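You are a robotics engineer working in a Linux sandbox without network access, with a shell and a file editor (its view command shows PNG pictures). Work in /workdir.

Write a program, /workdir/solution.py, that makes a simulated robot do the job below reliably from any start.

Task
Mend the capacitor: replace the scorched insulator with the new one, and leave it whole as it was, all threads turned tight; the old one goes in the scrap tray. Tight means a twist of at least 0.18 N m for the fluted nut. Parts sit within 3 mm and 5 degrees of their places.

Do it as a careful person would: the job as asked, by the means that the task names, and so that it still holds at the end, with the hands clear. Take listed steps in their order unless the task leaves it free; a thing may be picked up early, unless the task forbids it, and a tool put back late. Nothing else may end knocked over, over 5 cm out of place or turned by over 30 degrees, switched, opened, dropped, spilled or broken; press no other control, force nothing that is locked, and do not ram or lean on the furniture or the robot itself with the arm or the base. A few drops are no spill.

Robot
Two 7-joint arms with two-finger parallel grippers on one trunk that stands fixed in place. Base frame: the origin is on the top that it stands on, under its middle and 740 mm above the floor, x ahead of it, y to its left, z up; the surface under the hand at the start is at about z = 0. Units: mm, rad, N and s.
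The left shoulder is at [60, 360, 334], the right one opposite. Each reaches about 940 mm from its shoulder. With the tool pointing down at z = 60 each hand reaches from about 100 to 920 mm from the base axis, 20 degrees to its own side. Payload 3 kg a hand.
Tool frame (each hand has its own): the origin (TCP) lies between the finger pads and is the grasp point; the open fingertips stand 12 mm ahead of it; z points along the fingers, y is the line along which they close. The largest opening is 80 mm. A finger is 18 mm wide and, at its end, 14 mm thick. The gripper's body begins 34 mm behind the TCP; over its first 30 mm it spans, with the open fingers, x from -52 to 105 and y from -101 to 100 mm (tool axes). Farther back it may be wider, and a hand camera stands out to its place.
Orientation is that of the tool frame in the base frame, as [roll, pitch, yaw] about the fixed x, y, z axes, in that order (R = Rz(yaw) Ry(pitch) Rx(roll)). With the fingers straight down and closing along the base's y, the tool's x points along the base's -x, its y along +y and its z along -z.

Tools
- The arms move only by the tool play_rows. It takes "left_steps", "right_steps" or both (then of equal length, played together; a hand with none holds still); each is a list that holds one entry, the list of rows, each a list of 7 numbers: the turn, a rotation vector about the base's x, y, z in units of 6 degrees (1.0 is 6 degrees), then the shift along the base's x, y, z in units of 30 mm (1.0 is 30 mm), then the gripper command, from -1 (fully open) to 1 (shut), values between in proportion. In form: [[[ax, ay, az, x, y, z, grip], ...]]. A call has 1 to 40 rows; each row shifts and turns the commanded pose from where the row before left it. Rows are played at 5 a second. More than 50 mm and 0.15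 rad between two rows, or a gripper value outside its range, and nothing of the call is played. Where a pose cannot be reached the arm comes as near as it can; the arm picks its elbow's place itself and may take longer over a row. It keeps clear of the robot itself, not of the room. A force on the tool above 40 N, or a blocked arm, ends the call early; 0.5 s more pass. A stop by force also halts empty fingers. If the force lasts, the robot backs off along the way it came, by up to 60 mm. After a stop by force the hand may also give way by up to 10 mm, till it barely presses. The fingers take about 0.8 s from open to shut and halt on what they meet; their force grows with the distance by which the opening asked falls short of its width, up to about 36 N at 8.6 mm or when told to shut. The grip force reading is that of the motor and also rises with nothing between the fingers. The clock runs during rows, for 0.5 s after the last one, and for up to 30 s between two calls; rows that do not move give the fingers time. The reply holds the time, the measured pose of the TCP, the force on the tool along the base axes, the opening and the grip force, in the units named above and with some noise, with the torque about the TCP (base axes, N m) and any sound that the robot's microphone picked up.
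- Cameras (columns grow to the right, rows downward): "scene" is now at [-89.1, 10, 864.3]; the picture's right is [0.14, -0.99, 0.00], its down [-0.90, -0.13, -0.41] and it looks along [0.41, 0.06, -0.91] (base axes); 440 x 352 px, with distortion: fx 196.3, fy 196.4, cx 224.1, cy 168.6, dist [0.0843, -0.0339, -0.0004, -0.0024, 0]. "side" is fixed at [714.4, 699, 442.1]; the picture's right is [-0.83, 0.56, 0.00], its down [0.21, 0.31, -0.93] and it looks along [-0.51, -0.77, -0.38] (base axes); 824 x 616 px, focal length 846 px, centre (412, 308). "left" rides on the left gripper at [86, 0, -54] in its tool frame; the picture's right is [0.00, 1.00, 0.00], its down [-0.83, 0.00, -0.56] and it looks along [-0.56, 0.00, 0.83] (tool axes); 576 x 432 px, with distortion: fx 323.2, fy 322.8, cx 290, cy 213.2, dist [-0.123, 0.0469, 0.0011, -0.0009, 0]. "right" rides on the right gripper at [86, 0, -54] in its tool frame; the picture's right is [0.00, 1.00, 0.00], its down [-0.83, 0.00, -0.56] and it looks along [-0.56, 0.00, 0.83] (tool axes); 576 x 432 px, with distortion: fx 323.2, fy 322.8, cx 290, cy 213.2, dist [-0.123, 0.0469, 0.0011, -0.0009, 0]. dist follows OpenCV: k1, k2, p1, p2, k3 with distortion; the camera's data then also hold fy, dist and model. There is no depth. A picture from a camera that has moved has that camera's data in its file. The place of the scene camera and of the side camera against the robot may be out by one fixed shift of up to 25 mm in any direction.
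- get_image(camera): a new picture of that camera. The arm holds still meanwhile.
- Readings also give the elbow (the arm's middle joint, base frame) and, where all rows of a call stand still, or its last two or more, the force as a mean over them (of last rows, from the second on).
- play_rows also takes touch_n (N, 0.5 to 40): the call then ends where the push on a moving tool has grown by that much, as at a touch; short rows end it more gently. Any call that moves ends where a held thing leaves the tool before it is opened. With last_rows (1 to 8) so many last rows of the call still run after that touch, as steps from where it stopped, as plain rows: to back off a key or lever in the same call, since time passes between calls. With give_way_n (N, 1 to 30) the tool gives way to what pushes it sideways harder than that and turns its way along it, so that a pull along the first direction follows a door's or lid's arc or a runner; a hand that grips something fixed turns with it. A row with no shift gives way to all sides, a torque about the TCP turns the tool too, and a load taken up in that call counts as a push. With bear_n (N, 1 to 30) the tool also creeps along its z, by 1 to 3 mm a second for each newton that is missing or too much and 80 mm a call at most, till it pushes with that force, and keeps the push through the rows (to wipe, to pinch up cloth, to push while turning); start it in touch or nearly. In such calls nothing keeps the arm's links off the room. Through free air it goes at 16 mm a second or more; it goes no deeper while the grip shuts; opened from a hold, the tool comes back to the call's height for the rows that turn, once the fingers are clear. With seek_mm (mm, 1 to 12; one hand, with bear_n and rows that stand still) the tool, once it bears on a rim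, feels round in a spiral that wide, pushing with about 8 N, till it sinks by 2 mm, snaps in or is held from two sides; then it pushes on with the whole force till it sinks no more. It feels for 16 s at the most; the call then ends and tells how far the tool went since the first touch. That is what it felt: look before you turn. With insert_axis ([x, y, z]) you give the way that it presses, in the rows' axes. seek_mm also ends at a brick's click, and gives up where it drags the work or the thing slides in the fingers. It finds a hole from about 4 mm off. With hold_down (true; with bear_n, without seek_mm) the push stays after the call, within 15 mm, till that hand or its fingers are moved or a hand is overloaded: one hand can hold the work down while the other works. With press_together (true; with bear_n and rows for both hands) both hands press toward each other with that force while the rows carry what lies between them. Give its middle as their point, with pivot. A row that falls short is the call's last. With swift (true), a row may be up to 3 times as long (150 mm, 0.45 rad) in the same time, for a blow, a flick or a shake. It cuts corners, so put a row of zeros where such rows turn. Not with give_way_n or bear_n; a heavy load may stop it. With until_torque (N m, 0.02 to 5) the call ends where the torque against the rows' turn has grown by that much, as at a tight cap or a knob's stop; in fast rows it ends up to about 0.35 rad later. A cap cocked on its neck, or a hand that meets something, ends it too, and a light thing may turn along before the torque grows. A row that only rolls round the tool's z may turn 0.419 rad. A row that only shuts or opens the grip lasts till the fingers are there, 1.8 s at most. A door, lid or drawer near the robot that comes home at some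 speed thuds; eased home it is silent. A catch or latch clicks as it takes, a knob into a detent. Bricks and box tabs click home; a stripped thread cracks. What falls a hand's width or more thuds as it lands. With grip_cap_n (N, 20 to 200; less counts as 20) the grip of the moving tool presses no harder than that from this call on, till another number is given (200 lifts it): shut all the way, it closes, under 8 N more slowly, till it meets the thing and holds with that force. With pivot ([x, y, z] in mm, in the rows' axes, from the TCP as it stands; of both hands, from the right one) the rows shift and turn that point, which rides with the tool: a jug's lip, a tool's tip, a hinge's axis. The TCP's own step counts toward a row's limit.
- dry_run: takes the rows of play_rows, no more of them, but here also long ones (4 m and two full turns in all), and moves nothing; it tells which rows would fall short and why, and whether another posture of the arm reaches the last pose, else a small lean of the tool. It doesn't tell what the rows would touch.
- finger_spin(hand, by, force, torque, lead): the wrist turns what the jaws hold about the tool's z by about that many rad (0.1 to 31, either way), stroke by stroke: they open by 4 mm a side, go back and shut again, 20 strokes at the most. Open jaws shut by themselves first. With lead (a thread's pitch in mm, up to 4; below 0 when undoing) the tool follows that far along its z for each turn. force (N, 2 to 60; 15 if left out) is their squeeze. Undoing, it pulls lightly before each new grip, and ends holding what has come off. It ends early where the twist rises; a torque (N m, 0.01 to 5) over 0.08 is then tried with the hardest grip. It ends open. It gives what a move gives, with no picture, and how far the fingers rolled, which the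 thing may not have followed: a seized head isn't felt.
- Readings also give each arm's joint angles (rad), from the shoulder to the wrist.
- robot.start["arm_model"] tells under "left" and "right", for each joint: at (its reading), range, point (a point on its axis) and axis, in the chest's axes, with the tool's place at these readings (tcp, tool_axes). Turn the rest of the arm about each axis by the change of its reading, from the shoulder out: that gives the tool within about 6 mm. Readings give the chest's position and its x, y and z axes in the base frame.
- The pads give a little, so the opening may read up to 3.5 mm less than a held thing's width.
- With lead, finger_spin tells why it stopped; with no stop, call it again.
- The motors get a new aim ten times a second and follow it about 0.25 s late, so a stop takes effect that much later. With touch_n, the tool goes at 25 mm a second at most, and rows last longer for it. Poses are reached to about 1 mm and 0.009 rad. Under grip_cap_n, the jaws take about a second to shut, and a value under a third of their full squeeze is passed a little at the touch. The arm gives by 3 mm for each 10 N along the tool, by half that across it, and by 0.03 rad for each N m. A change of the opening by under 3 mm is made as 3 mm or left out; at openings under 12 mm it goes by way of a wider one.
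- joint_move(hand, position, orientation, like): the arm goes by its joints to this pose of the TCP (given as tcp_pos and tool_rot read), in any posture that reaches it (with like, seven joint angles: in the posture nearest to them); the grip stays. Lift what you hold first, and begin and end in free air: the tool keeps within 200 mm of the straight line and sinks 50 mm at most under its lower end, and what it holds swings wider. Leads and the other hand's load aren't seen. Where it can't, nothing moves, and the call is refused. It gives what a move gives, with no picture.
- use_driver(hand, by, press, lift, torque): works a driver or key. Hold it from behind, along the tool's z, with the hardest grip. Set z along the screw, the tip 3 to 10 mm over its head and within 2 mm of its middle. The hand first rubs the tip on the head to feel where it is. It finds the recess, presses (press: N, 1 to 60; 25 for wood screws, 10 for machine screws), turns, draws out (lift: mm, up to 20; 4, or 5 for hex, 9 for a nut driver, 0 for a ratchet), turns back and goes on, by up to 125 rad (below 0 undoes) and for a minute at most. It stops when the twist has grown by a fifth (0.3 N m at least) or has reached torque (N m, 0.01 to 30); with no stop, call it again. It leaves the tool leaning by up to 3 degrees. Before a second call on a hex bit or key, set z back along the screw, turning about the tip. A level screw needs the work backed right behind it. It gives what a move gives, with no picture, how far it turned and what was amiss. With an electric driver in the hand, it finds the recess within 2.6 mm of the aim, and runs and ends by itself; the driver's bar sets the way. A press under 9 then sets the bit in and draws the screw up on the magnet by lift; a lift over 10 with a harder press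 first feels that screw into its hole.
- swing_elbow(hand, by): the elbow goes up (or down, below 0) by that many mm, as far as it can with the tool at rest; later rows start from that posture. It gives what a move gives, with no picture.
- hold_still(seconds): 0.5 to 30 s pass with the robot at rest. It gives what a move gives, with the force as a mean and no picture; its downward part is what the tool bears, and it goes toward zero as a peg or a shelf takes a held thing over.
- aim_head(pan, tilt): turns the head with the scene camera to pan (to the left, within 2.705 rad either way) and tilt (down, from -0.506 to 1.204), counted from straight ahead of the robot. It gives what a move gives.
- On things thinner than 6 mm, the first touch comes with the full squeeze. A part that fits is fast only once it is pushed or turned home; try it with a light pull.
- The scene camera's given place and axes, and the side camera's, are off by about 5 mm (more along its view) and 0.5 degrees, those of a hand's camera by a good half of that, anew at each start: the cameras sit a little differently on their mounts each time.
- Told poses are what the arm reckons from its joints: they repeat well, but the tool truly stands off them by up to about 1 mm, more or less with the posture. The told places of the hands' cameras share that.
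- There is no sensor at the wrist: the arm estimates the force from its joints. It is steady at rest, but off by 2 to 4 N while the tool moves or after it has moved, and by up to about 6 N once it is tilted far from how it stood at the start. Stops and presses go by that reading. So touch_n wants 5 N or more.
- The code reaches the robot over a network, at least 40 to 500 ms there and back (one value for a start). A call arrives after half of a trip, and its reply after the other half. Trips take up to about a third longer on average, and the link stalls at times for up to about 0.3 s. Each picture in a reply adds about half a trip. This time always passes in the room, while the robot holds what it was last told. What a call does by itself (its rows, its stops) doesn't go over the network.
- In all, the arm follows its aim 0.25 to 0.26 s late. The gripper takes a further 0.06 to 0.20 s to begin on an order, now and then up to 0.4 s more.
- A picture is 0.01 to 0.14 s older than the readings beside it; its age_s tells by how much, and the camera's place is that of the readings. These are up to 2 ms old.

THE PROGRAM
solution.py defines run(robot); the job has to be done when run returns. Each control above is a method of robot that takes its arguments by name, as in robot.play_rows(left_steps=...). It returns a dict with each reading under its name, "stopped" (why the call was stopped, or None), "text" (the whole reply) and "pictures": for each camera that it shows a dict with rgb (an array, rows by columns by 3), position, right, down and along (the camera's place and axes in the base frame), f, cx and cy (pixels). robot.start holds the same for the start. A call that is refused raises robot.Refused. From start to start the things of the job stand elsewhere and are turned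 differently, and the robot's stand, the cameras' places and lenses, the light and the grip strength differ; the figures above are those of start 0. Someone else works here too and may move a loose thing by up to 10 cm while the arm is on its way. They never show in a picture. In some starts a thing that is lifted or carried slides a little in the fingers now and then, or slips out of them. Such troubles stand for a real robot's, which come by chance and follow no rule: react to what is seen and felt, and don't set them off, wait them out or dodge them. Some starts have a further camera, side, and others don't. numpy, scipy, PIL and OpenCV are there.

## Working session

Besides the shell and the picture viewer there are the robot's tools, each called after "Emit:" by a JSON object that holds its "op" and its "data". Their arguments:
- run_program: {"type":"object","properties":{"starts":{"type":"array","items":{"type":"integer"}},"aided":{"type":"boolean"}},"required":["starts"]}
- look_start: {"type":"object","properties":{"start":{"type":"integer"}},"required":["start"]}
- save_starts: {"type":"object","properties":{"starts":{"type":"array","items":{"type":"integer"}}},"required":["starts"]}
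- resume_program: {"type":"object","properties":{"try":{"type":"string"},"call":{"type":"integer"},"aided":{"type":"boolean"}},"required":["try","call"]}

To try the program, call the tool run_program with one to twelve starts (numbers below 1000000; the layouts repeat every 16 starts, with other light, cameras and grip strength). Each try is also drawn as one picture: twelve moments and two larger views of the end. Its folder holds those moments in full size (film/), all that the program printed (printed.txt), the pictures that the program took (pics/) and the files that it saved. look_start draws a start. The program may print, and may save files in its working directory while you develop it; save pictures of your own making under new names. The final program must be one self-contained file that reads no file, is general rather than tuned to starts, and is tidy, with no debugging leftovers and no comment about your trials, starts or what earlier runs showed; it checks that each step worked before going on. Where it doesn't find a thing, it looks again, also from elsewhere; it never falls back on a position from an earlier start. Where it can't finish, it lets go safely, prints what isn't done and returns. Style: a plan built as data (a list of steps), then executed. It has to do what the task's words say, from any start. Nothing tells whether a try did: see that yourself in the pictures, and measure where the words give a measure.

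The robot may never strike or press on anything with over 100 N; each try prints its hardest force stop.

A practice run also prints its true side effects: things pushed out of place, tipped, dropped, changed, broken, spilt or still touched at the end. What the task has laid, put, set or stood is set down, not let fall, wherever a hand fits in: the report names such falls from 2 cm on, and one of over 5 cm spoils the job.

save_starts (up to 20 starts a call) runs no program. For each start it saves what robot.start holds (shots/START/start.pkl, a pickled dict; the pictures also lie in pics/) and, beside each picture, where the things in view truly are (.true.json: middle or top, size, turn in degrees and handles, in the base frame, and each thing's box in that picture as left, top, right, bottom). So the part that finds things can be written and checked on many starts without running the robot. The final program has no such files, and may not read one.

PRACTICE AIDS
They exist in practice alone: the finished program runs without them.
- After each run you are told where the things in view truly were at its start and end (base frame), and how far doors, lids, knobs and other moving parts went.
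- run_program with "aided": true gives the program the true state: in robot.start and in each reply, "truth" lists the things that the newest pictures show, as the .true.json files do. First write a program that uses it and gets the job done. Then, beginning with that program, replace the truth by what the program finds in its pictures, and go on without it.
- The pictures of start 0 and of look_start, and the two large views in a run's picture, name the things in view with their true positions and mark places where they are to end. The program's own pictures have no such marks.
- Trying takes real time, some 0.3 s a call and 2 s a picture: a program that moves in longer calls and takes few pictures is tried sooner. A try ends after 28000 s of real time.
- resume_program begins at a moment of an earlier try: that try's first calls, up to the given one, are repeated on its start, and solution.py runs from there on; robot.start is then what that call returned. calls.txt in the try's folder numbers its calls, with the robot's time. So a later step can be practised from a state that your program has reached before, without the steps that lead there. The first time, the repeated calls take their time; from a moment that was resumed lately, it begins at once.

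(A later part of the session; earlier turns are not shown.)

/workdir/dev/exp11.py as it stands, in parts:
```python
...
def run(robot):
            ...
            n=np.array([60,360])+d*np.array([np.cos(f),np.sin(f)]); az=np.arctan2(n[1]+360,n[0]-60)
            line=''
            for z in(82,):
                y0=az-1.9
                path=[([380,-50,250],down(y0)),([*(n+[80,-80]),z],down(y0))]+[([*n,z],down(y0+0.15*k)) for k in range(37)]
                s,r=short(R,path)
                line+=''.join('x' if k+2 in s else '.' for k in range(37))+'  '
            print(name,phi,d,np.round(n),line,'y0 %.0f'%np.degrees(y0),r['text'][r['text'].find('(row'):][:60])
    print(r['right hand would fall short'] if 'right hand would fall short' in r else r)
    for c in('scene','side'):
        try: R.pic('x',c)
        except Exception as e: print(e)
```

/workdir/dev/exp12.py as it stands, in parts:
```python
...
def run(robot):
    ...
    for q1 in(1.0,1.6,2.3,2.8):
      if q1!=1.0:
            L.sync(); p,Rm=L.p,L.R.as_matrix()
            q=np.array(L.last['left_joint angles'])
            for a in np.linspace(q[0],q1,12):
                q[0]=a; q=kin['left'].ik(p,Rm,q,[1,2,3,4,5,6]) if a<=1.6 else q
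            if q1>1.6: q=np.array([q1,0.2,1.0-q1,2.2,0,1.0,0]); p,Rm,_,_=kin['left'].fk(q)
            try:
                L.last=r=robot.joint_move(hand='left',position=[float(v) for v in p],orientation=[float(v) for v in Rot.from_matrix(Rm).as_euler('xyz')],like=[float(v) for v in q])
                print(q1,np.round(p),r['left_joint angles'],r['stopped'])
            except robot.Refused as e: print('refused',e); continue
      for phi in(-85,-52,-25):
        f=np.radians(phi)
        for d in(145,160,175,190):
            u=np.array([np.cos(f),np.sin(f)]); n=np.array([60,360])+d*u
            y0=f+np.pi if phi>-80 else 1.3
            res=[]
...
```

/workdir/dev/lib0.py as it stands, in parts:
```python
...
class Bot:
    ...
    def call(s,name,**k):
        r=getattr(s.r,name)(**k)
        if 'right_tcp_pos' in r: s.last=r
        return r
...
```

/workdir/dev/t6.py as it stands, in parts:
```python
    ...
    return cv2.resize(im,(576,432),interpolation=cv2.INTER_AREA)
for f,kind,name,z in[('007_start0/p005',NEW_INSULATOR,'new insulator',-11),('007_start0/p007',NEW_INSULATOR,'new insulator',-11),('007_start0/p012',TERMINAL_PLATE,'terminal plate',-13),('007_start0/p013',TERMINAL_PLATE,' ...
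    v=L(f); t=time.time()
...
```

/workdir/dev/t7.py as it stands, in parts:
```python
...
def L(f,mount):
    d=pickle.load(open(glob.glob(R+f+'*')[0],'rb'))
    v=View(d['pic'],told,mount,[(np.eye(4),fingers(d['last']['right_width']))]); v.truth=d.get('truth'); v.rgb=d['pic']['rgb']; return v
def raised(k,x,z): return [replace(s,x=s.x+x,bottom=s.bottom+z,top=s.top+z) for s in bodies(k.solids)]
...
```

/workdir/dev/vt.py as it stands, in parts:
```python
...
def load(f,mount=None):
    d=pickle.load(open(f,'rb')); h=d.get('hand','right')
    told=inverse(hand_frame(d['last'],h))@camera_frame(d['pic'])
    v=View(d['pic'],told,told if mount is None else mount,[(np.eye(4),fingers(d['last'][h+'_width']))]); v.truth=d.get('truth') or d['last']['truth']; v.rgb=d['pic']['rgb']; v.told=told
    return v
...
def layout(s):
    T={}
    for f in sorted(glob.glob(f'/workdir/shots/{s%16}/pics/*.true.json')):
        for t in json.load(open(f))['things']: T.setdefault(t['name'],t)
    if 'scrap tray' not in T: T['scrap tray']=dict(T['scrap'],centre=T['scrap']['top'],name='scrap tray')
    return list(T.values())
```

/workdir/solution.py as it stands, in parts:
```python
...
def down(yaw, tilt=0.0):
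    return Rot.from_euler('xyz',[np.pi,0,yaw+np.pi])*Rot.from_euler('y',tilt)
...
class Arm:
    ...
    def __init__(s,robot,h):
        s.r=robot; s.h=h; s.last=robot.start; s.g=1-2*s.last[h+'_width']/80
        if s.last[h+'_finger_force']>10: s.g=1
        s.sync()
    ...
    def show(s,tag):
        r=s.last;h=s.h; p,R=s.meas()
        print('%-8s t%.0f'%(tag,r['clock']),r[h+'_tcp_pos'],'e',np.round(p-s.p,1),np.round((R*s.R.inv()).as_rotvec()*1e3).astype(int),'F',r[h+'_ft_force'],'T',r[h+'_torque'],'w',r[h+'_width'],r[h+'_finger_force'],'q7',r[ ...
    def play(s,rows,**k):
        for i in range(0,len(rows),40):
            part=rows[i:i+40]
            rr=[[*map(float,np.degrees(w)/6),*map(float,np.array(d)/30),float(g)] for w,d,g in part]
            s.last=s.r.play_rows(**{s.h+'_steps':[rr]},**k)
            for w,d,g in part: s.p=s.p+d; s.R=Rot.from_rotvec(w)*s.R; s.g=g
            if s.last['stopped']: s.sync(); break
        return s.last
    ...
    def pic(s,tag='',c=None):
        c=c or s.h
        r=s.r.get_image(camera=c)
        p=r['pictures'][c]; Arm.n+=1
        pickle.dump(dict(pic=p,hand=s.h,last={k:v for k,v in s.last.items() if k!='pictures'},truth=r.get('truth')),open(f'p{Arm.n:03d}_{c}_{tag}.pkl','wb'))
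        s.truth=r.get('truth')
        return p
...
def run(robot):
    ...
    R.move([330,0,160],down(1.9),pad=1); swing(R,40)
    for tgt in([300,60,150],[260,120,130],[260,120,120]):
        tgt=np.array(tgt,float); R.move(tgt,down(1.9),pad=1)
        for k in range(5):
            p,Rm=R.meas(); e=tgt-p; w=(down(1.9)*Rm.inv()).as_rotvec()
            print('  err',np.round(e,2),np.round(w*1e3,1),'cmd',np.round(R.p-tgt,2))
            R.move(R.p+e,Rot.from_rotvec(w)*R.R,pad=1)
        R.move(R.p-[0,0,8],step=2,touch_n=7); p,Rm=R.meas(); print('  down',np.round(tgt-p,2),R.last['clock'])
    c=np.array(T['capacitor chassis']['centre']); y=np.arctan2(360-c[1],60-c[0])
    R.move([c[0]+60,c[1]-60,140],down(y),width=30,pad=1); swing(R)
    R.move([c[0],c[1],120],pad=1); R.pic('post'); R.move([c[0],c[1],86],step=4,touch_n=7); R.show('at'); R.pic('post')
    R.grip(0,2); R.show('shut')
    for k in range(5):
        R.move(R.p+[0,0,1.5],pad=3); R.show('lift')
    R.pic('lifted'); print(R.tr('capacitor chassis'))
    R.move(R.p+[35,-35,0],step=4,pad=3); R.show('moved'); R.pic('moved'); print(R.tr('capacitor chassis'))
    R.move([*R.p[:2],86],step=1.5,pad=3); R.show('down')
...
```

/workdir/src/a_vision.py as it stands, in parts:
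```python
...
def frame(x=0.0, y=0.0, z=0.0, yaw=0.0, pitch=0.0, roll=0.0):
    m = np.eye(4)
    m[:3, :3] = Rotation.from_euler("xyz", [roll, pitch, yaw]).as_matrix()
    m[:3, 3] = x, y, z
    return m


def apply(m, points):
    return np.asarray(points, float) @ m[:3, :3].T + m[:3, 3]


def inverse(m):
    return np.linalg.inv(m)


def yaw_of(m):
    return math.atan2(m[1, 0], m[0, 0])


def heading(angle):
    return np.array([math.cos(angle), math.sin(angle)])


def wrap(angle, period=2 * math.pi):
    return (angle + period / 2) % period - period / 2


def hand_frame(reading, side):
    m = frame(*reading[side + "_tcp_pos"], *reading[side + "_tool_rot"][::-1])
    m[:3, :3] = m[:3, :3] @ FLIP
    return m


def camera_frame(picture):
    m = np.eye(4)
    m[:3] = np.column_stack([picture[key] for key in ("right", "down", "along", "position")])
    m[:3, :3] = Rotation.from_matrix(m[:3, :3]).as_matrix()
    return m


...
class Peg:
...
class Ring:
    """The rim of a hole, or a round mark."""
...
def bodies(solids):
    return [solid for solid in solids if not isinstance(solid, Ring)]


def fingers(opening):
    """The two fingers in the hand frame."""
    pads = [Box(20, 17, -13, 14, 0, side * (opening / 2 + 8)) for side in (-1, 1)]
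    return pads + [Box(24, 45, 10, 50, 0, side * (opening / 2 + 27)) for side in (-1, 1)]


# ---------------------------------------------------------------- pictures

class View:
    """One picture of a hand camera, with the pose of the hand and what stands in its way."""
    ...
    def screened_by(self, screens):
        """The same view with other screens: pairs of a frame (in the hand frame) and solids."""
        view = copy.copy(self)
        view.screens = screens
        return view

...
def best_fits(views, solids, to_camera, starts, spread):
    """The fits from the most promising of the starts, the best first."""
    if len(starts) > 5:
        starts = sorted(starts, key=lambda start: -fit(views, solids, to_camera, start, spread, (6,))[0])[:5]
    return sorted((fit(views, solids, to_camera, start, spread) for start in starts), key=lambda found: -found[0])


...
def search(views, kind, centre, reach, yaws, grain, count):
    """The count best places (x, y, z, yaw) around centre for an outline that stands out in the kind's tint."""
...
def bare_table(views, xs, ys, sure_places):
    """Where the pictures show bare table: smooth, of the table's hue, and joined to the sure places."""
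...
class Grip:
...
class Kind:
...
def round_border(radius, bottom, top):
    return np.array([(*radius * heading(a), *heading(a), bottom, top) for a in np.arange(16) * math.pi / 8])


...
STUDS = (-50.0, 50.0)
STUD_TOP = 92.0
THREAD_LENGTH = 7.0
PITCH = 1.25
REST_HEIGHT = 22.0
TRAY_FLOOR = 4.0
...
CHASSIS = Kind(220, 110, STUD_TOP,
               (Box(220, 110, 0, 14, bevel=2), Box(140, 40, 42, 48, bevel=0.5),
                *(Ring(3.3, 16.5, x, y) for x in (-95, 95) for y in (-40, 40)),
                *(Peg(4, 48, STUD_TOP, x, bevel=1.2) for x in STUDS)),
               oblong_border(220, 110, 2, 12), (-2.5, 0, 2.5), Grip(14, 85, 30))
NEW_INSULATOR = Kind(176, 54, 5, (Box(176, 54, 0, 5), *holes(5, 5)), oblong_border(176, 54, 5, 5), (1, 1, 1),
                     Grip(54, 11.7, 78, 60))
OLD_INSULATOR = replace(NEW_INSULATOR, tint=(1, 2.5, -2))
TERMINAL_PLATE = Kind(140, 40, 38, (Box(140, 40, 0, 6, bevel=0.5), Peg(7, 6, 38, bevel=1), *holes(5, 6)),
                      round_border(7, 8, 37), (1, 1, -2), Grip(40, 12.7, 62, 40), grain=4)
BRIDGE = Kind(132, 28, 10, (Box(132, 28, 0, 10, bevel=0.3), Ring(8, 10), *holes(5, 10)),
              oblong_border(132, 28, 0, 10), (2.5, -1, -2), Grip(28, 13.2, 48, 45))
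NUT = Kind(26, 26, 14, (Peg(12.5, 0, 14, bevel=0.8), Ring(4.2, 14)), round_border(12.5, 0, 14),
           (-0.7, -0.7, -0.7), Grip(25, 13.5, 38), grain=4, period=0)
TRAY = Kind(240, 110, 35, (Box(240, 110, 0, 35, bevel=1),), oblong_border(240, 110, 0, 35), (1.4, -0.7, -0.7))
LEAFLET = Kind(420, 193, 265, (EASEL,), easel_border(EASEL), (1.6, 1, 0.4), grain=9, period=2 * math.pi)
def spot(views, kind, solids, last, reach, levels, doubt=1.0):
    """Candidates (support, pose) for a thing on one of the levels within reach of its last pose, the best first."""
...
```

```bash
cd /workdir; python3 - <<'E'
s=open('/workdir/src/a_vision.py').read()
s=s.replace('''NUT = Kind(26, 26, 14, (Peg(12.5, 0, 14, bevel=0.8), Ring(4.2, 14)), round_border(12.5, 0, 14),''','''NUT = Kind(26, 26, 14, (Peg(12.15, 3, 14, bevel=0.3), Ring(4.2, 14)), round_border(12.2, 3, 14),''')
s=s.replace('''Grip(25, 13.5, 38)''','''Grip(24.5, 15, 38)''')
open('/workdir/src/a_vision.py','w').write(s)
E
cat > src/b_arm.py <<'E'
# ---------------------------------------------------------------- the arms
# The fingers always point straight down. A place is (x, y, z, yaw) of the hand frame;
# its yaw is not wrapped, as it stands for how far the wrist is wound.

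class Setback(Exception):
    """Something went wrong that another go at the step may mend."""


@dataclass(eq=False)
class Thing:
    name: str
    kind: Kind
    levels: tuple = (0.0,)    # the heights at which it may be found lying
    seat: tuple = None        # x and z of its place on the chassis
    mounted: bool = False
    lift: float = 0.0         # how far above its seat a mounted nut stands
    pose: np.ndarray = None   # where it was last seen or left


UP = np.array([0.0, 0.0, 1.0, 0.0])
MAST = np.zeros(2)
HAND_BULK = np.array([(0, 90), (0, -90), (-96, 0), (37, 0)], float)


def spread_out(places, points):
    """For each of the places, the xy in the base frame of points that are given in the frame of that place."""
    c, s, x, y = np.cos(places[..., 3:]), np.sin(places[..., 3:]), points[:, 0], points[:, 1]
    return places[..., None, :2] + np.stack([c * x - s * y, s * x + c * y], -1)


def lattice(xs, ys, *zs):
    return np.stack(np.meshgrid(xs, ys, *zs, indexing="ij"), -1).reshape(-1, 2 + len(zs))


def ticks(low, high, step):
    return np.linspace(low, high, math.ceil((high - low) / step) + 1)


def paced(path, pace, turn_pace):
    """The path cut into equal rows of at most pace mm and turn_pace rad."""
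    steps = np.diff(path, axis=0)
    effort = np.maximum(np.linalg.norm(steps[:, :3], axis=1) / pace, np.abs(steps[:, 3]) / turn_pace)
    done = np.concatenate([[0], np.cumsum(effort + 1e-6)])
    return np.column_stack([np.interp(ticks(0, done[-1], 1)[1:], done, column) for column in path.T])


class Arm:
    def __init__(self, robot, side, other_side, parking):
        start, model = robot.start, robot.start["arm_model"]
        self.robot, self.side, self.reading = robot, side, start
        self.base, other_base = (np.add(start["chest position"], model[name]["point"][0])[:2]
                                 for name in (side, other_side))
        self.pillars = ((other_base, 120.0), (MAST, 52.0))
        self.sense = model[side]["axis"][0][2]
        self.wrist_range = model[side]["range"][6]
        self.parking = np.array([*self.base + parking[1] * heading(parking[0]), 400.0, parking[0]])
        self.told_mount = self.mount = inverse(hand_frame(start, side)) @ camera_frame(start["pictures"][side])
        self.doubt = 8.0     # how far off the camera's mount may be
        self.opening = self.width
        self.load = None     # the thing in the fingers
        self.hold = None     # its x, y, z, yaw, pitch and roll in the hand frame
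        self.take_bearings()

    # what the arm knows of itself

    @property
    def width(self):
        return self.reading[self.side + "_width"]

    @property
    def place(self):
        pose = hand_frame(self.reading, self.side)
        wound = self.azimuth(pose[:3, 3]) - self.sense * self.reading[self.side + "_joint angles"][6]
        return np.array([*pose[:3, 3], wound + wrap(yaw_of(pose) - wound)])

    def take_bearings(self):
        """Go on from the measured pose. The aim that the robot holds is the goal plus a small trim."""
        self.aim, self.goal, self.trim = hand_frame(self.reading, self.side), self.place, np.zeros(4)

    def azimuth(self, places):
        return np.arctan2(places[..., 1] - self.base[1], places[..., 0] - self.base[0])

    def reaches(self, places, margin=3.0):
        """Which places are within the arm's range and clear of the robot itself."""
        radius = np.linalg.norm(places[..., :2] - self.base, axis=-1)
        wrist = self.sense * (self.azimuth(places) - places[..., 3])
        able = (radius > 297 + margin) & (np.hypot(radius - 88, places[..., 2] - 124) < 700 - margin)
        able &= (wrist > self.wrist_range[0] + 0.25) & (wrist < self.wrist_range[1] - 0.25)
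        for centre, radius in self.pillars:
            able &= np.linalg.norm(spread_out(places, HAND_BULK) - centre, axis=-1).min(-1) > radius + margin
        return able

    def underside(self, opening=None):
        """Points on the underside of the hand and of its load."""
        half = (self.opening if opening is None else opening) / 2
        if self.load:
            half = self.load.kind.grip.width / 2
        points = [lattice(ticks(-40, 40, 27), ticks(-101, 101, 26), [34]),
                  lattice(ticks(-110, 55, 28), (-30, 0, 30), [34]),
                  lattice((-9, 9), np.outer([-1, 1], [half, half + 14]), [-12]),
                  lattice((-12, 12), np.outer([-1, 1], [half + 22, half + 40]), [12])]
        if self.load:
            x, y = self.load.kind.length / 2, self.load.kind.width / 2
            points.append(apply(frame(*self.hold), lattice(ticks(-x, x, 15), ticks(-y, y, 15), [0])))
        return np.vstack(points)

    def places_for(self, poses):
        """The places of the hand that put its load at these poses."""
        places = poses - [0, 0, *self.hold[2:4]]
        places[..., :2] = spread_out(places, -self.hold[None, :2])[..., 0, :]
        return places

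    def load_pose(self):
        return np.array([*apply(hand_frame(self.reading, self.side), self.hold[:3]), self.place[3] + self.hold[3]])

    def way_to(self, goal):
        """A path to the goal that curves about the arm's own base and keeps off the rest of the robot."""
        def curve(start, end):
            polar = [[np.linalg.norm(p[:2] - self.base), self.azimuth(p), *p[2:]] for p in (start, end)]
            return np.array([[*self.base + r * heading(a), z, yaw] for r, a, z, yaw in np.linspace(*polar, 40)])

        def in_the_open(place):
            xy = place[:2]
            for centre, radius in self.pillars * 3:
                xy = centre + (xy - centre) * max(1, (radius + 106) / np.linalg.norm(xy - centre))
            return np.array([*xy, *place[2:]])

        direct = curve(self.goal, goal)
        if self.reaches(direct[1:], margin=0).all():
            return direct
        detour = [in_the_open(place) for place in curve(in_the_open(self.goal), in_the_open(goal))]
        return np.vstack([np.linspace(self.goal, detour[0], 6), detour, np.linspace(detour[-1], goal, 6)])

    # moving

    def rows(self, aims):
        rows = []
        for old, new in zip([self.aim, *aims], aims):
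            turn = Rotation.from_matrix(new[:3, :3] @ old[:3, :3].T).as_rotvec(degrees=True)
            rows.append([*map(float, turn / 6), *map(float, (new - old)[:3, 3] / 30), 1 - float(self.opening) / 40])
        return {self.side + "_steps": [rows]}

    def rows_in_reach(self, places):
        """How many of the places, taken in turn, the robot expects to reach."""
        text = self.robot.dry_run(**self.rows([frame(*place) for place in places]))["text"]
        short = re.search(r"fall short: row (\d+)", text)
        return int(short.group(1)) - 1 if short else len(places)

    def play(self, places, **options):
        """Play a row for each place. Returns whether a touch ended the rows."""
        for first in range(0, len(places), 40):
            aims = [frame(*place + self.trim) for place in places[first:first + 40]]
            self.reading = self.robot.play_rows(**self.rows(aims), **options)
            self.aim, self.goal = aims[-1], np.array(places[first + len(aims) - 1])
            stopped = self.reading["stopped"]
            touched = bool(stopped) and "as much as was asked" in self.reading["text"]
            if touched:
                self.aim[2, 3] = self.goal[2] = self.place[2]
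                self.trim[2] = 0.0
            elif stopped:
                self.take_bearings()
            self.check_load()
            if touched:
                return True
            if stopped:
                raise Setback(f"the {self.side} arm was stopped: {stopped}")
        return False

    def check_load(self):
        if self.load and (abs(self.width - self.load.kind.grip.width) > 5 or "left the tool" in self.reading["text"]):
            lost = self.forget_load()
            lost.pose[2] = 0.0
            raise Setback(f"the {lost.name} slipped out of the fingers")

    def follow(self, path, pace=28.0):
        """Follow a path through free air."""
        self.trim = np.zeros(4)
        self.play(paced(np.vstack([self.goal, path]), pace, 0.14))
        miss = self.place - self.goal
        if np.linalg.norm(miss[:3]) > 5 or abs(miss[3]) > 0.04:
            self.take_bearings()
            raise Setback(f"the {self.side} arm fell short of its goal")

    def settle(self, place):
        """Go to a place nearby, and trim away what the arm misses it by."""
        self.play(paced(np.array([self.goal, place]), 5.0, 0.05))
        for _ in range(2):
            miss = (place - self.place) * [1, 1, 1, 0.5]
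            if np.linalg.norm(miss * [1, 1, 0.5, 50]) < 0.3:
                break
            self.trim = np.clip(self.trim + miss, [-3, -3, -3, -0.01], [3, 3, 3, 0.01])
            self.play([place])

    def feel(self, z, pace=5.0, force=8.0):
        """Go straight up or down to z. Returns whether the hand met something on the way."""
        return self.play(paced(np.array([self.goal, [*self.goal[:2], z, self.goal[3]]]), pace, 1), touch_n=force)

    def roll(self, yaw, rise=0.0):
        """Roll about the fingers' axis to the yaw."""
        path = paced(np.array([self.goal, [*self.goal[:2], self.goal[2] + rise, yaw]]), 5.0, 0.4)
        self.play([self.goal, *path])

    def set_jaws(self, opening):
        self.opening = opening
        self.reading = self.robot.play_rows(**self.rows([self.aim]))
        if self.reading["stopped"]:
            self.take_bearings()

    def straighten(self):
        """Bring the elbow back into the plane of shoulder and hand, if it has wandered off. Needs free air."""
        joints = self.reading[self.side + "_joint angles"]
        if abs(joints[2]) < 0.45:
            return
        azimuth = self.azimuth(self.goal)
        like = [self.sense * azimuth, joints[1], 0, joints[3], 0, joints[5], self.sense * (azimuth - self.goal[3])]
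        try:
            self.reading = self.robot.joint_move(
                hand=self.side, position=self.goal[:3].tolist(), like=[float(angle) for angle in like],
                orientation=[math.pi, 0.0, float(wrap(self.goal[3] + math.pi))])
        except self.robot.Refused:
            return
        self.aim, self.trim = frame(*self.goal), np.zeros(4)
        if self.reading["stopped"]:
            self.take_bearings()
        self.check_load()

    # holding and seeing

    def shut_on(self, thing):
        self.set_jaws(0.0)
        if abs(self.width - thing.kind.grip.width) > 3:
            self.set_jaws(0.0)
        if abs(self.width - thing.kind.grip.width) > 3:
            self.set_jaws(thing.kind.grip.opening)
            raise Setback(f"the jaws did not shut on the {thing.name}")

    def take_up(self, thing):
        """Note that the shut jaws now bear the thing; they have drawn it into their middle."""
        x, _, z = apply(inverse(hand_frame(self.reading, self.side)), thing.pose[:3])
        turn = thing.pose[3] - self.place[3]
        if thing.kind.grip.play:
            turn = math.pi * round(turn / math.pi)
        self.load, self.hold, thing.mounted = thing, np.array([x, 0.0, z, wrap(turn), 0.0, 0.0]), False

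    def forget_load(self):
        thing, thing.pose = self.load, self.load_pose()
        self.load = None
        return thing

    def let_go(self, gap=14.0):
        self.set_jaws(min(self.forget_load().kind.grip.width + gap, 80.0))

    def look(self):
        picture = self.robot.get_image(camera=self.side)["pictures"][self.side]
        return View(picture, self.told_mount, self.mount, [(np.eye(4), fingers(self.width))])
E
cat > src/c_job.py <<'E'
# ---------------------------------------------------------------- the bench

XS, YS = np.arange(-40.0, 800, 4), np.arange(-560.0, 640, 4)
CELLS = lattice(XS, YS).reshape(len(XS), len(YS), 2)
OUTLOOKS = ((400, 60, -0.6), (480, 0, 0.1), (330, -60, 1.5), (250, 220, 1.9))   # spot on the table, yaw of the hand
SURE = 0.55           # the support from which a fit is believed
UNKNOWN_HEIGHT = 45   # what the hand always passes over


def cell_values(values, xy):
    i, j = (np.clip(np.rint((xy[..., k] - t[0]) / 4).astype(int), 0, len(t) - 1) for k, t in enumerate((XS, YS)))
    return values[i, j]


def footprint(kind, margin=0.0):
    x, y = kind.length / 2 + margin, kind.width / 2 + margin
    return lattice(ticks(-x, x, 12), ticks(-y, y, 12))


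def wound_ways(pose, step):
    """The pose under every yaw that differs from its own by whole steps."""
    turns = step * np.arange(-math.ceil(8 / step), math.ceil(8 / step) + 1)
    return np.array([*pose[:3], wrap(pose[3])]) + np.outer(turns, [0, 0, 0, 1])


class Bench:
    """What is where, how to see it, and how to get about among it."""

    def __init__(self, robot):
        self.robot = robot
        self.right = self.arm = Arm(robot, "right", "left", parking=(-0.4, 400))
        self.left = Arm(robot, "left", "right", parking=(1.9, 520))
        strewn = (0.0, TRAY_FLOOR, 14.0)
        self.things = {thing.name: thing for thing in (
            Thing("leaflet", LEAFLET), Thing("capacitor", CHASSIS), Thing("scrap tray", TRAY),
            Thing("new insulator", NEW_INSULATOR, (REST_HEIGHT, *strewn), (0, 48)),
            Thing("scorched insulator", OLD_INSULATOR, strewn, (0, 48), True),
            Thing("terminal plate", TERMINAL_PLATE, strewn, (0, 53), True),
            Thing("clamp bridge", BRIDGE, strewn, (0, 59), True),
            Thing("first nut", NUT, strewn, (STUDS[0], 69), True),
            Thing("second nut", NUT, strewn, (STUDS[1], 69), True))}
        self.leaflet, self.capacitor, self.tray = (self.things[name] for name in ("leaflet", "capacitor", "scrap tray"))
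        self.bare = None
        self.surveys = 0

    # what is where

    def mounted(self):
        return [thing for thing in self.things.values() if thing.mounted]

    def standing(self):
        """The things that are known to lie on the table by themselves."""
        return [thing for thing in self.things.values()
                if thing.pose is not None and not thing.mounted and thing is not self.arm.load]

    def seat_of(self, part, chassis=None):
        chassis = self.capacitor.pose if chassis is None else chassis
        return chassis + [*part.seat[0] * heading(chassis[3]), part.seat[1], 0]

    def pose_of(self, thing):
        return self.seat_of(thing) + thing.lift * UP if thing.mounted else thing.pose

    def shape(self, thing):
        solids = list(thing.kind.solids)
        for part in self.mounted() if thing is self.capacitor else ():
            z = part.seat[1] + part.lift
            solids += [replace(solid, x=solid.x + part.seat[0], bottom=solid.bottom + z, top=solid.top + z)
                       for solid in bodies(part.kind.solids)]
        return solids

    def heights(self, margin, without=()):
        """A map of how high the things stand, each widened by the margin."""
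        heights = np.full(CELLS.shape[:2], -np.inf)
        for thing in self.standing():
            if thing not in without:
                near = np.linalg.norm(CELLS - thing.pose[:2], axis=-1) < 0.6 * thing.kind.length + 2 * margin + 10
                local = (CELLS[near] - thing.pose[:2]) @ frame(yaw=thing.pose[3])[:2, :2]
                tops = np.max([solid.heights(local, margin) for solid in bodies(self.shape(thing))], 0)
                heights[near] = np.maximum(heights[near], thing.pose[2] + tops)
        return heights

    def floor(self, places, points, margin, without=()):
        """For each place the height under which the hand's points would meet a thing."""
        return (cell_values(self.heights(margin, without), spread_out(places, points)) - points[:, 2]).max(-1)

    # getting about

    def route(self, goal):
        """A level path to above the goal that passes over everything."""
        path, points = self.arm.way_to(goal), self.arm.underside()
        level = max(self.floor(path, points, 15).max() + 15, UNKNOWN_HEIGHT - points[:, 2].min())
        path[:, 2] = np.maximum(path[:, 2], level)
        return path

    def rise(self, z):
        """Go straight up to z, feeling the way out from among things."""
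        arm, points = self.arm, self.arm.underside()
        clear = min(z, max(self.floor(arm.goal, points, 3) + 3, 20 - points[:, 2].min()))
        if clear > arm.goal[2] and arm.feel(clear, force=12):
            raise Setback("the hand was held back on its way up")
        if z > arm.goal[2]:
            arm.follow([*arm.goal[:2], z, arm.goal[3]], pace=20)

    def travel(self, goal):
        """Go over everything to the goal, or as near above it as things allow."""
        arm, path = self.arm, self.route(goal)
        self.rise(path[0, 2])
        arm.follow(path)
        points = arm.underside()
        if arm.goal[2] > max(self.floor(arm.goal, points, 30), -points[:, 2].min()) + 35:
            arm.straighten()

    def choose(self, places, costs, purpose):
        """The cheapest of the places that the arm can get to."""
        arm = self.arm
        costs = np.where(arm.reaches(places), costs + 4 * np.abs(places[:, 3] - arm.goal[3]), np.inf)
        for _ in range(8):
            if np.isinf(costs.min()):
                break
            best = places[costs.argmin()]
            way = [*self.route(best)[1::2], best + 25 * UP, best]
            if arm.rows_in_reach(way) == len(way):
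                return best
            costs[np.linalg.norm((places - best) * [1, 1, 1, 80], axis=1) < 20] = np.inf
        raise Setback(f"the {arm.side} hand has no way to {purpose}")

    def use(self, arm):
        """Park the working arm, if it is the other one."""
        if arm is not self.arm:
            self.rise(self.arm.parking[2])
            self.travel(self.arm.parking)
            self.arm = arm

    # seeing

    def look_at(self, spot_xy, z, yaw, ahead=25.0, aside=0.0):
        """Take a picture with the spot about that far ahead of the hand and to either side of it."""
        grid = lattice(ahead + np.arange(-30, 91, 15), np.arange(-165, 166, 15), yaw + np.arange(-40, 41) * math.pi / 16)
        places = np.column_stack([np.tile([*spot_xy, z], (len(grid), 1)), grid[:, 2]])
        c, s = np.cos(grid[:, 2]), np.sin(grid[:, 2])
        places[:, :2] -= np.column_stack([c * grid[:, 0] - s * grid[:, 1], s * grid[:, 0] + c * grid[:, 1]])
        costs = (np.abs(grid[:, 0] - ahead) + 1.5 * np.abs(np.abs(grid[:, 1]) - aside)
                 + 70 * np.abs(wrap(grid[:, 2] - yaw)) + 0.05 * np.linalg.norm(places - self.arm.goal, axis=1))
        able = self.arm.reaches(places, margin=8)
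        places, costs = places[able], costs[able]
        if not len(places):
            raise Setback(f"the {self.arm.side} hand cannot look there")
        costs += 2 * np.maximum(self.floor(places, self.arm.underside(), 15) + 15 - z, 0)
        self.travel(self.choose(places, costs, "look from"))
        return self.arm.look()

    def seen_past(self, view, thing):
        """The view with all that may hide the thing: fingers, load, leaflet and capacitor."""
        screens = [(inverse(view.hand) @ frame(*other.pose), bodies(self.shape(other)))
                   for other in (self.leaflet, self.capacitor) if other is not thing and other in self.standing()]
        if self.arm.load:
            screens.append((frame(*self.arm.hold), bodies(self.arm.load.kind.solids)))
        return view.screened_by(view.screens + screens)

    def recognise(self, thing, views, reach=130.0):
        """Look for the thing in the views, round about where it was last. Returns whether it was found."""
        last, doubt = thing.pose, self.arm.doubt
        if last is None or reach > 300:
            last = np.array([350, 50, thing.levels[0], -math.pi / 2 if last is None else last[3]])
        views = [self.seen_past(view, thing) for view in views]
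        others = [other.pose for other in self.standing() if other is not thing and other.kind.solids == thing.kind.solids]
        for support, pose in spot(views, thing.kind, self.shape(thing), last, reach, thing.levels, doubt):
            level_miss = np.abs(np.subtract(thing.levels, pose[2])).min()
            if (support > (SURE if doubt < 2 else 0.6 * SURE) and level_miss < 2 + 2 * doubt
                    and all(np.linalg.norm(pose[:2] - other[:2]) > 15 for other in others)):
                thing.pose = pose
                return True
        return False

    def survey(self, *things):
        """Look over the whole table, each time from a little elsewhere, for the things and for bare table."""
        twist = (0, 0.3, -0.3)[self.surveys % 3]
        self.surveys += 1
        outlooks = sorted(OUTLOOKS, key=lambda outlook: outlook[2], reverse=self.arm.goal[3] > 0.8)
        views = [self.look_at((x, y), 400, yaw + twist, ahead=110) for x, y, yaw in outlooks]
        missing = [thing.name for thing in things if not self.recognise(thing, views, reach=420)]
        if missing:
            raise Setback("not found: " + ", ".join(missing))
        beside = [spread_out(thing.pose, thing.kind.border[:, :2] + 30 * thing.kind.border[:, 2:4])
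                  for thing in self.standing() if thing is not self.leaflet]
        corners = [spread_out(thing.pose, footprint(thing.kind, 60)) for thing in self.standing()]
        hull = cv2.convexHull(np.float32((np.vstack([*corners, self.left.base, self.right.base]) - CELLS[0, 0]) / 4))
        amid = cv2.fillConvexPoly(np.zeros(CELLS.shape[:2], np.uint8), np.int32(hull[:, 0, ::-1]), 1) > 0
        self.bare = amid & bare_table([self.seen_past(view, None) for view in views], XS, YS, np.vstack(beside))

    def hunt(self, thing):
        """Look for a thing that isn't where it was: from higher up, from other sides, then all over."""
        aside = 120.0 if self.arm.load else 0.0
        for turn in (0.0, 2.1, -2.1):
            view = self.look_at(thing.pose[:2], 260, self.arm.goal[3] + turn, ahead=50, aside=aside)
            if self.recognise(thing, [view], reach=200):
                return
        self.survey(thing)

    def sight(self, thing, view):
        """Update the thing's pose from the view. Returns whether it was about where it was thought to be."""
        before = thing.pose
        if not self.recognise(thing, [view]):
            self.hunt(thing)
            return False
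        return np.linalg.norm((thing.pose - before) * [1, 1, 0, 80]) < 20

    def calibrate(self, thing):
        """Find how the working hand's camera truly sits, from pictures of one thing from all sides."""
        arm, solids, views, poses = self.arm, self.shape(thing), [], []
        level = min(thing.levels, key=lambda z: abs(z - thing.pose[2]))
        first_yaw = arm.goal[3]
        for above, turn in ((170, 0.0), (90, 1.5), (60, 3.0), (90, -1.5), (50, 0.0)):
            z = level + thing.kind.height / 2 + 45 + above
            view = self.look_at(thing.pose[:2], z, first_yaw + turn, ahead=35)
            if not self.sight(thing, view):
                views, poses = [], []
            else:
                views.append(self.seen_past(view, thing))
                poses.append(thing.pose)
        if len(views) < 4:
            raise Setback(f"too few good pictures of the {thing.name} to calibrate the camera")
        equations = np.vstack([np.hstack([-np.eye(3)[:, :2], view.hand[:3, :3]]) for view in views] + [0.05 * np.eye(5)[2:]])
        sides = np.concatenate([[0, 0, level] - pose[:3] for pose in poses] + [np.zeros(3)])
        x, y, *shift = np.linalg.lstsq(equations, sides, rcond=None)[0]
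        support, found = fit(views, solids, lambda p, view: inverse(view.hand @ frame(*p[4:]) @ arm.mount) @ frame(*p[:4]),
                             [x, y, level, poses[-1][3], *shift, 0, 0, 0],
                             [3, 3, 0.01, 0.03, 3, 3, 3, 0.006, 0.006, 0.006], (6, 4, 3, 2, 2))
        if support < 0.65:
            raise Setback("the pictures for the camera's calibration do not agree")
        arm.mount, arm.doubt, thing.pose = frame(*found[4:]) @ arm.mount, 1.0, found[:4]

    def check_hold(self, view, height_known=False):
        """Measure how the load sits in the fingers. Returns whether the picture shows that clearly."""
        arm, kind = self.arm, self.arm.load.kind
        spread = np.array([3, 0.7, 0.1 if height_known else 2, *((0.02, 0.04, 0.01) if kind.period else (1e-6, 0.01, 0.01))])
        support, hold = fit([view], kind.solids, in_hand, arm.hold, spread)
        if support < 0.7:
            slides = lattice(np.arange(-18, 19, 3), [0] if height_known else (-6, -3, 0, 3),
                             (-0.2, -0.1, -0.05, 0, 0.05, 0.1, 0.2) if kind.period else [0])
            starts = [arm.hold + [x, 0, z, 0, pitch, 0] for x, z, pitch in slides]
            support, hold = best_fits([view], kind.solids, in_hand, starts, spread)[0]
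        if support < SURE:
            return False
        if not kind.period and not height_known and abs(hold[2] - arm.hold[2]) < 1.2:
            return self.check_hold(view, height_known=True)
        arm.hold = hold
        return True


# ---------------------------------------------------------------- handling

class Handling(Bench):
    """Picking parts up and setting them down."""

    def grasps(self, thing, pose, arm, margin=3.0):
        """The places at which the arm could take the thing at this pose, and how awkward each is."""
        grip = thing.kind.grip
        level = min(thing.levels, key=lambda z: abs(z - pose[2]))
        z = (level if abs(level - pose[2]) < 3 else pose[2]) + grip.height
        ways = wound_ways([*pose[:2], z, pose[3]], math.pi if grip.play else 0.05)
        slides = ticks(-grip.play, grip.play, 5)
        places = (ways[:, None] + np.outer(slides, [*heading(pose[3]), 0, 0])).reshape(-1, 4)
        costs = 3 * np.tile(np.abs(slides), len(ways))
        if grip.play:
            costs += 12 * np.abs(wrap(places[:, 3] - pose[3]))
        own = (thing, self.capacitor if thing.mounted else self.tray if abs(level - TRAY_FLOOR) < 1 else None)
        points = arm.underside(grip.opening)
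        able = arm.reaches(places, margin) & (self.floor(places, points, 5, own) < z)
        costs += 20 * ~(arm.reaches(places, margin + 10) & (self.floor(places, points, 15, own) < z))
        return places[able], costs[able]

    def approach(self, thing):
        """Bring the open fingers round the thing, looking at it on the way down."""
        arm, landmark = self.arm, self.capacitor if thing.mounted else thing
        for _ in range(5):
            places, costs = self.grasps(thing, self.pose_of(thing), arm)
            if not len(places):
                self.hunt(landmark)
                places, costs = self.grasps(thing, self.pose_of(thing), arm)
            if not len(places):
                raise Setback(f"the {arm.side} hand cannot get at the {thing.name}")
            grasp = self.choose(places, costs, f"grip the {thing.name}")
            self.rise(self.route(grasp + 95 * UP)[0, 2])
            arm.set_jaws(thing.kind.grip.opening)
            self.travel(grasp + 95 * UP)
            for above in (95, 40):
                if above < 95:
                    arm.follow([*grasp[:2], arm.goal[2], grasp[3]])
                    if arm.feel(grasp[2] + above):
                        raise Setback(f"the hand met something above the {thing.name}")
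                before = self.pose_of(thing)
                if not self.sight(landmark, arm.look()):
                    break
                now = self.pose_of(thing)
                turn = wrap(now[3] - before[3], math.pi) if thing.kind.grip.play else 0.0
                grasp = np.array([*now[:2] + frame(yaw=turn)[:2, :2] @ (grasp - before)[:2], grasp[2], grasp[3] + turn])
            else:
                arm.settle(grasp + 40 * UP)
                met = arm.feel(grasp[2] + 6) or arm.feel(grasp[2], pace=2)
                if met and arm.goal[2] > grasp[2] + 2:
                    raise Setback(f"the fingers met something on their way round the {thing.name}")
                return
        raise Setback(f"the {thing.name} was not where the pictures had shown it")

    def pick(self, part):
        self.approach(part)
        self.arm.shut_on(part)
        self.lift_off(part)

    def lift_off(self, part):
        """Lift the gripped part clear of the studs or of what it lay on."""
        arm, was_mounted = self.arm, part.mounted
        part.pose = self.pose_of(part)
        arm.take_up(part)
        part.lift = 0.0
        clear = arm.goal[2] + (self.capacitor.pose[2] + STUD_TOP + 10 - part.pose[2] if was_mounted else 25)
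        if arm.feel(clear, pace=4, force=12):
            arm.feel(arm.goal[2] - 3, pace=2)
            if arm.feel(clear, pace=2, force=14):
                arm.feel(part.pose[2] - arm.hold[2], pace=2)
                arm.let_go()
                part.mounted = was_mounted
                raise Setback(f"the {part.name} would not come away")

    def sits_well(self):
        """Whether the load is held level and by its middle."""
        clear = self.check_hold(self.arm.look())
        x, _, z, _, pitch, _ = self.arm.hold
        return clear and abs(x) < (18 if self.arm.load.kind.period else 4) and abs(pitch) < 0.07 and -18.5 < z < -8

    def fetch(self, part):
        """Get the part into the right hand, level and by its middle, if need be by way of the table."""
        for _ in range(4):
            if not self.arm.load:
                for_left = not len(self.grasps(part, self.pose_of(part), self.right)[0]) and not part.mounted
                self.use(self.left if for_left and len(self.grasps(part, part.pose, self.left)[0]) else self.right)
                if self.arm.doubt > 2:
                    self.calibrate(part)
                self.pick(part)
            if self.sits_well() and self.arm is self.right:
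                return
            self.lay_aside(part)
        raise Setback(f"the {part.name} would not sit well in the fingers")

    def set_down(self, place, gap=14.0):
        """Lower the load at the place till it touches, and let go. Returns False if it met something else."""
        arm = self.arm
        self.travel(place + 30 * UP)
        low = max(place[2], 12.0)
        droop = abs(math.sin(arm.hold[4])) * arm.load.kind.length / 2
        met = arm.feel(low + 7 + droop) or arm.feel(low - 4, pace=1.5, force=6.5)
        if met and arm.goal[2] > low + 2.5:
            met = arm.feel(low - 4, pace=1.5, force=9)
        if not met or arm.goal[2] > low + 2.5 + droop:
            return False
        part, level = arm.load, place[2] + arm.hold[2]
        arm.let_go(gap)
        part.pose[2] = level
        self.rise(arm.goal[2] + 40)
        return True

    def lay_aside(self, part):
        """Set the part down on bare table near the capacitor, where the right hand can take it again."""
        arm = self.arm
        for _ in range(4):
            free = self.bare & np.isinf(self.heights(12))
            room = cv2.distanceTransform(free.astype(np.uint8), cv2.DIST_L2, 5) * 4
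            yaws = np.arange(-16, 25) * math.pi / 8
            spots = CELLS[::3, ::3][room[::3, ::3] > part.kind.width / 2 + 8]
            poses = np.column_stack([np.repeat(spots, len(yaws), 0), np.zeros(len(spots) * len(yaws)), np.tile(yaws, len(spots))])
            again = poses + part.kind.grip.height * UP - [0, 0, 0, arm.hold[3]]
            takeable = np.any([self.right.reaches(again + [0, 0, 0, turn], 25) for turn in
                               ([0] if arm is self.right else (0, math.pi, 2 * math.pi))], 0)
            poses = poses[takeable & arm.reaches(arm.places_for(poses), 15)]
            jaws = lattice((-9, 9), np.array([-1, 1]) * (part.kind.grip.opening / 2 + 14))
            elbow_room = cell_values(room, spread_out(poses, np.vstack([footprint(part.kind), jaws]))).min(-1)
            poses, elbow_room = poses[elbow_room > 6], elbow_room[elbow_room > 6]
            places = arm.places_for(poses)
            costs = (0.2 * np.linalg.norm(poses[:, :2] - self.capacitor.pose[:2], axis=1)
                     + 3 * np.maximum(30 - elbow_room, 0) + 3 * np.abs(wrap(poses[:, 3] - self.capacitor.pose[3])))
            able = self.floor(places, arm.underside(), 25) < places[:, 2] - 5
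            if not able.any():
                raise Setback(f"there is no room for the {part.name} on the table")
            place = self.choose(places[able], costs[able], f"lay the {part.name} aside")
            if self.set_down(place):
                return
            self.bare &= np.linalg.norm(CELLS - place[:2], axis=-1) > part.kind.length / 2 + 40
        raise Setback(f"the {part.name} met something wherever it was to be laid")

    def sight_past_load(self, thing, z):
        """Look at the thing from beside it, so that the load doesn't hide it."""
        arm = self.arm
        for _ in range(4):
            ways = arm.places_for(wound_ways(thing.pose, math.pi))
            ways = ways[arm.reaches(ways)] if arm.reaches(ways).any() else ways
            yaw = ways[np.abs(ways[:, 3] - arm.goal[3]).argmin(), 3]
            if self.sight(thing, self.look_at(thing.pose[:2], z, yaw, aside=105 if arm.load.kind.period else 0)):
                return
        raise Setback(f"the {thing.name} was not where the pictures had shown it")

    def lower_onto_studs(self, part):
        """Thread the held part onto the studs and lower it as far as it goes. Returns its height over its seat."""
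        arm = self.arm
        self.sight_past_load(self.capacitor, 150)
        seats = wound_ways(self.seat_of(part), math.pi if part.kind.period else 0.05)
        costs = 12 * np.abs(wrap(seats[:, 3] - self.capacitor.pose[3])) * bool(part.kind.period)
        places = arm.places_for(seats)
        costs += 20 * ~arm.reaches(places, 12)
        costs[self.floor(places, arm.underside(), 8, [self.capacitor]) > places[:, 2]] = np.inf
        yaw = self.choose(places, costs, f"put the {part.name} on").flat[3]

        def above_studs(height):
            seat = self.seat_of(part)
            turn = wrap(seat[3] - arm.hold[3] - yaw, math.pi) if part.kind.period else 0.0
            return arm.places_for(np.array([*seat[:2], self.capacitor.pose[2] + STUD_TOP + height, yaw + turn + arm.hold[3]]))

        self.travel(above_studs(15))
        view = arm.look()
        if not self.check_hold(view):
            raise Setback(f"the {part.name} has shifted in the fingers")
        if not part.kind.period and not self.sight(self.capacitor, view):
            raise Setback("the capacitor has moved")
        arm.settle(above_studs(7))
        for miss, offset in enumerate([(0, 0), (0, 0), *(1.1 * heading(yaw + k * math.pi / 3) for k in (0, 3, 1, 4, 2, 5))]):
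            arm.settle(above_studs(7 if miss == 0 else 3) + [*offset, 0, 0])
            if not arm.feel(above_studs(-8)[2], pace=1.5, force=6.5):
                break
            caught = arm.goal[2] - above_studs(0)[2]
            if abs(caught) < 3.5 and not part.kind.period:
                arm.hold[2] -= caught
            arm.feel(above_studs(4)[2], pace=2, force=12)
            self.check_hold(arm.look(), height_known=not part.kind.period)
        else:
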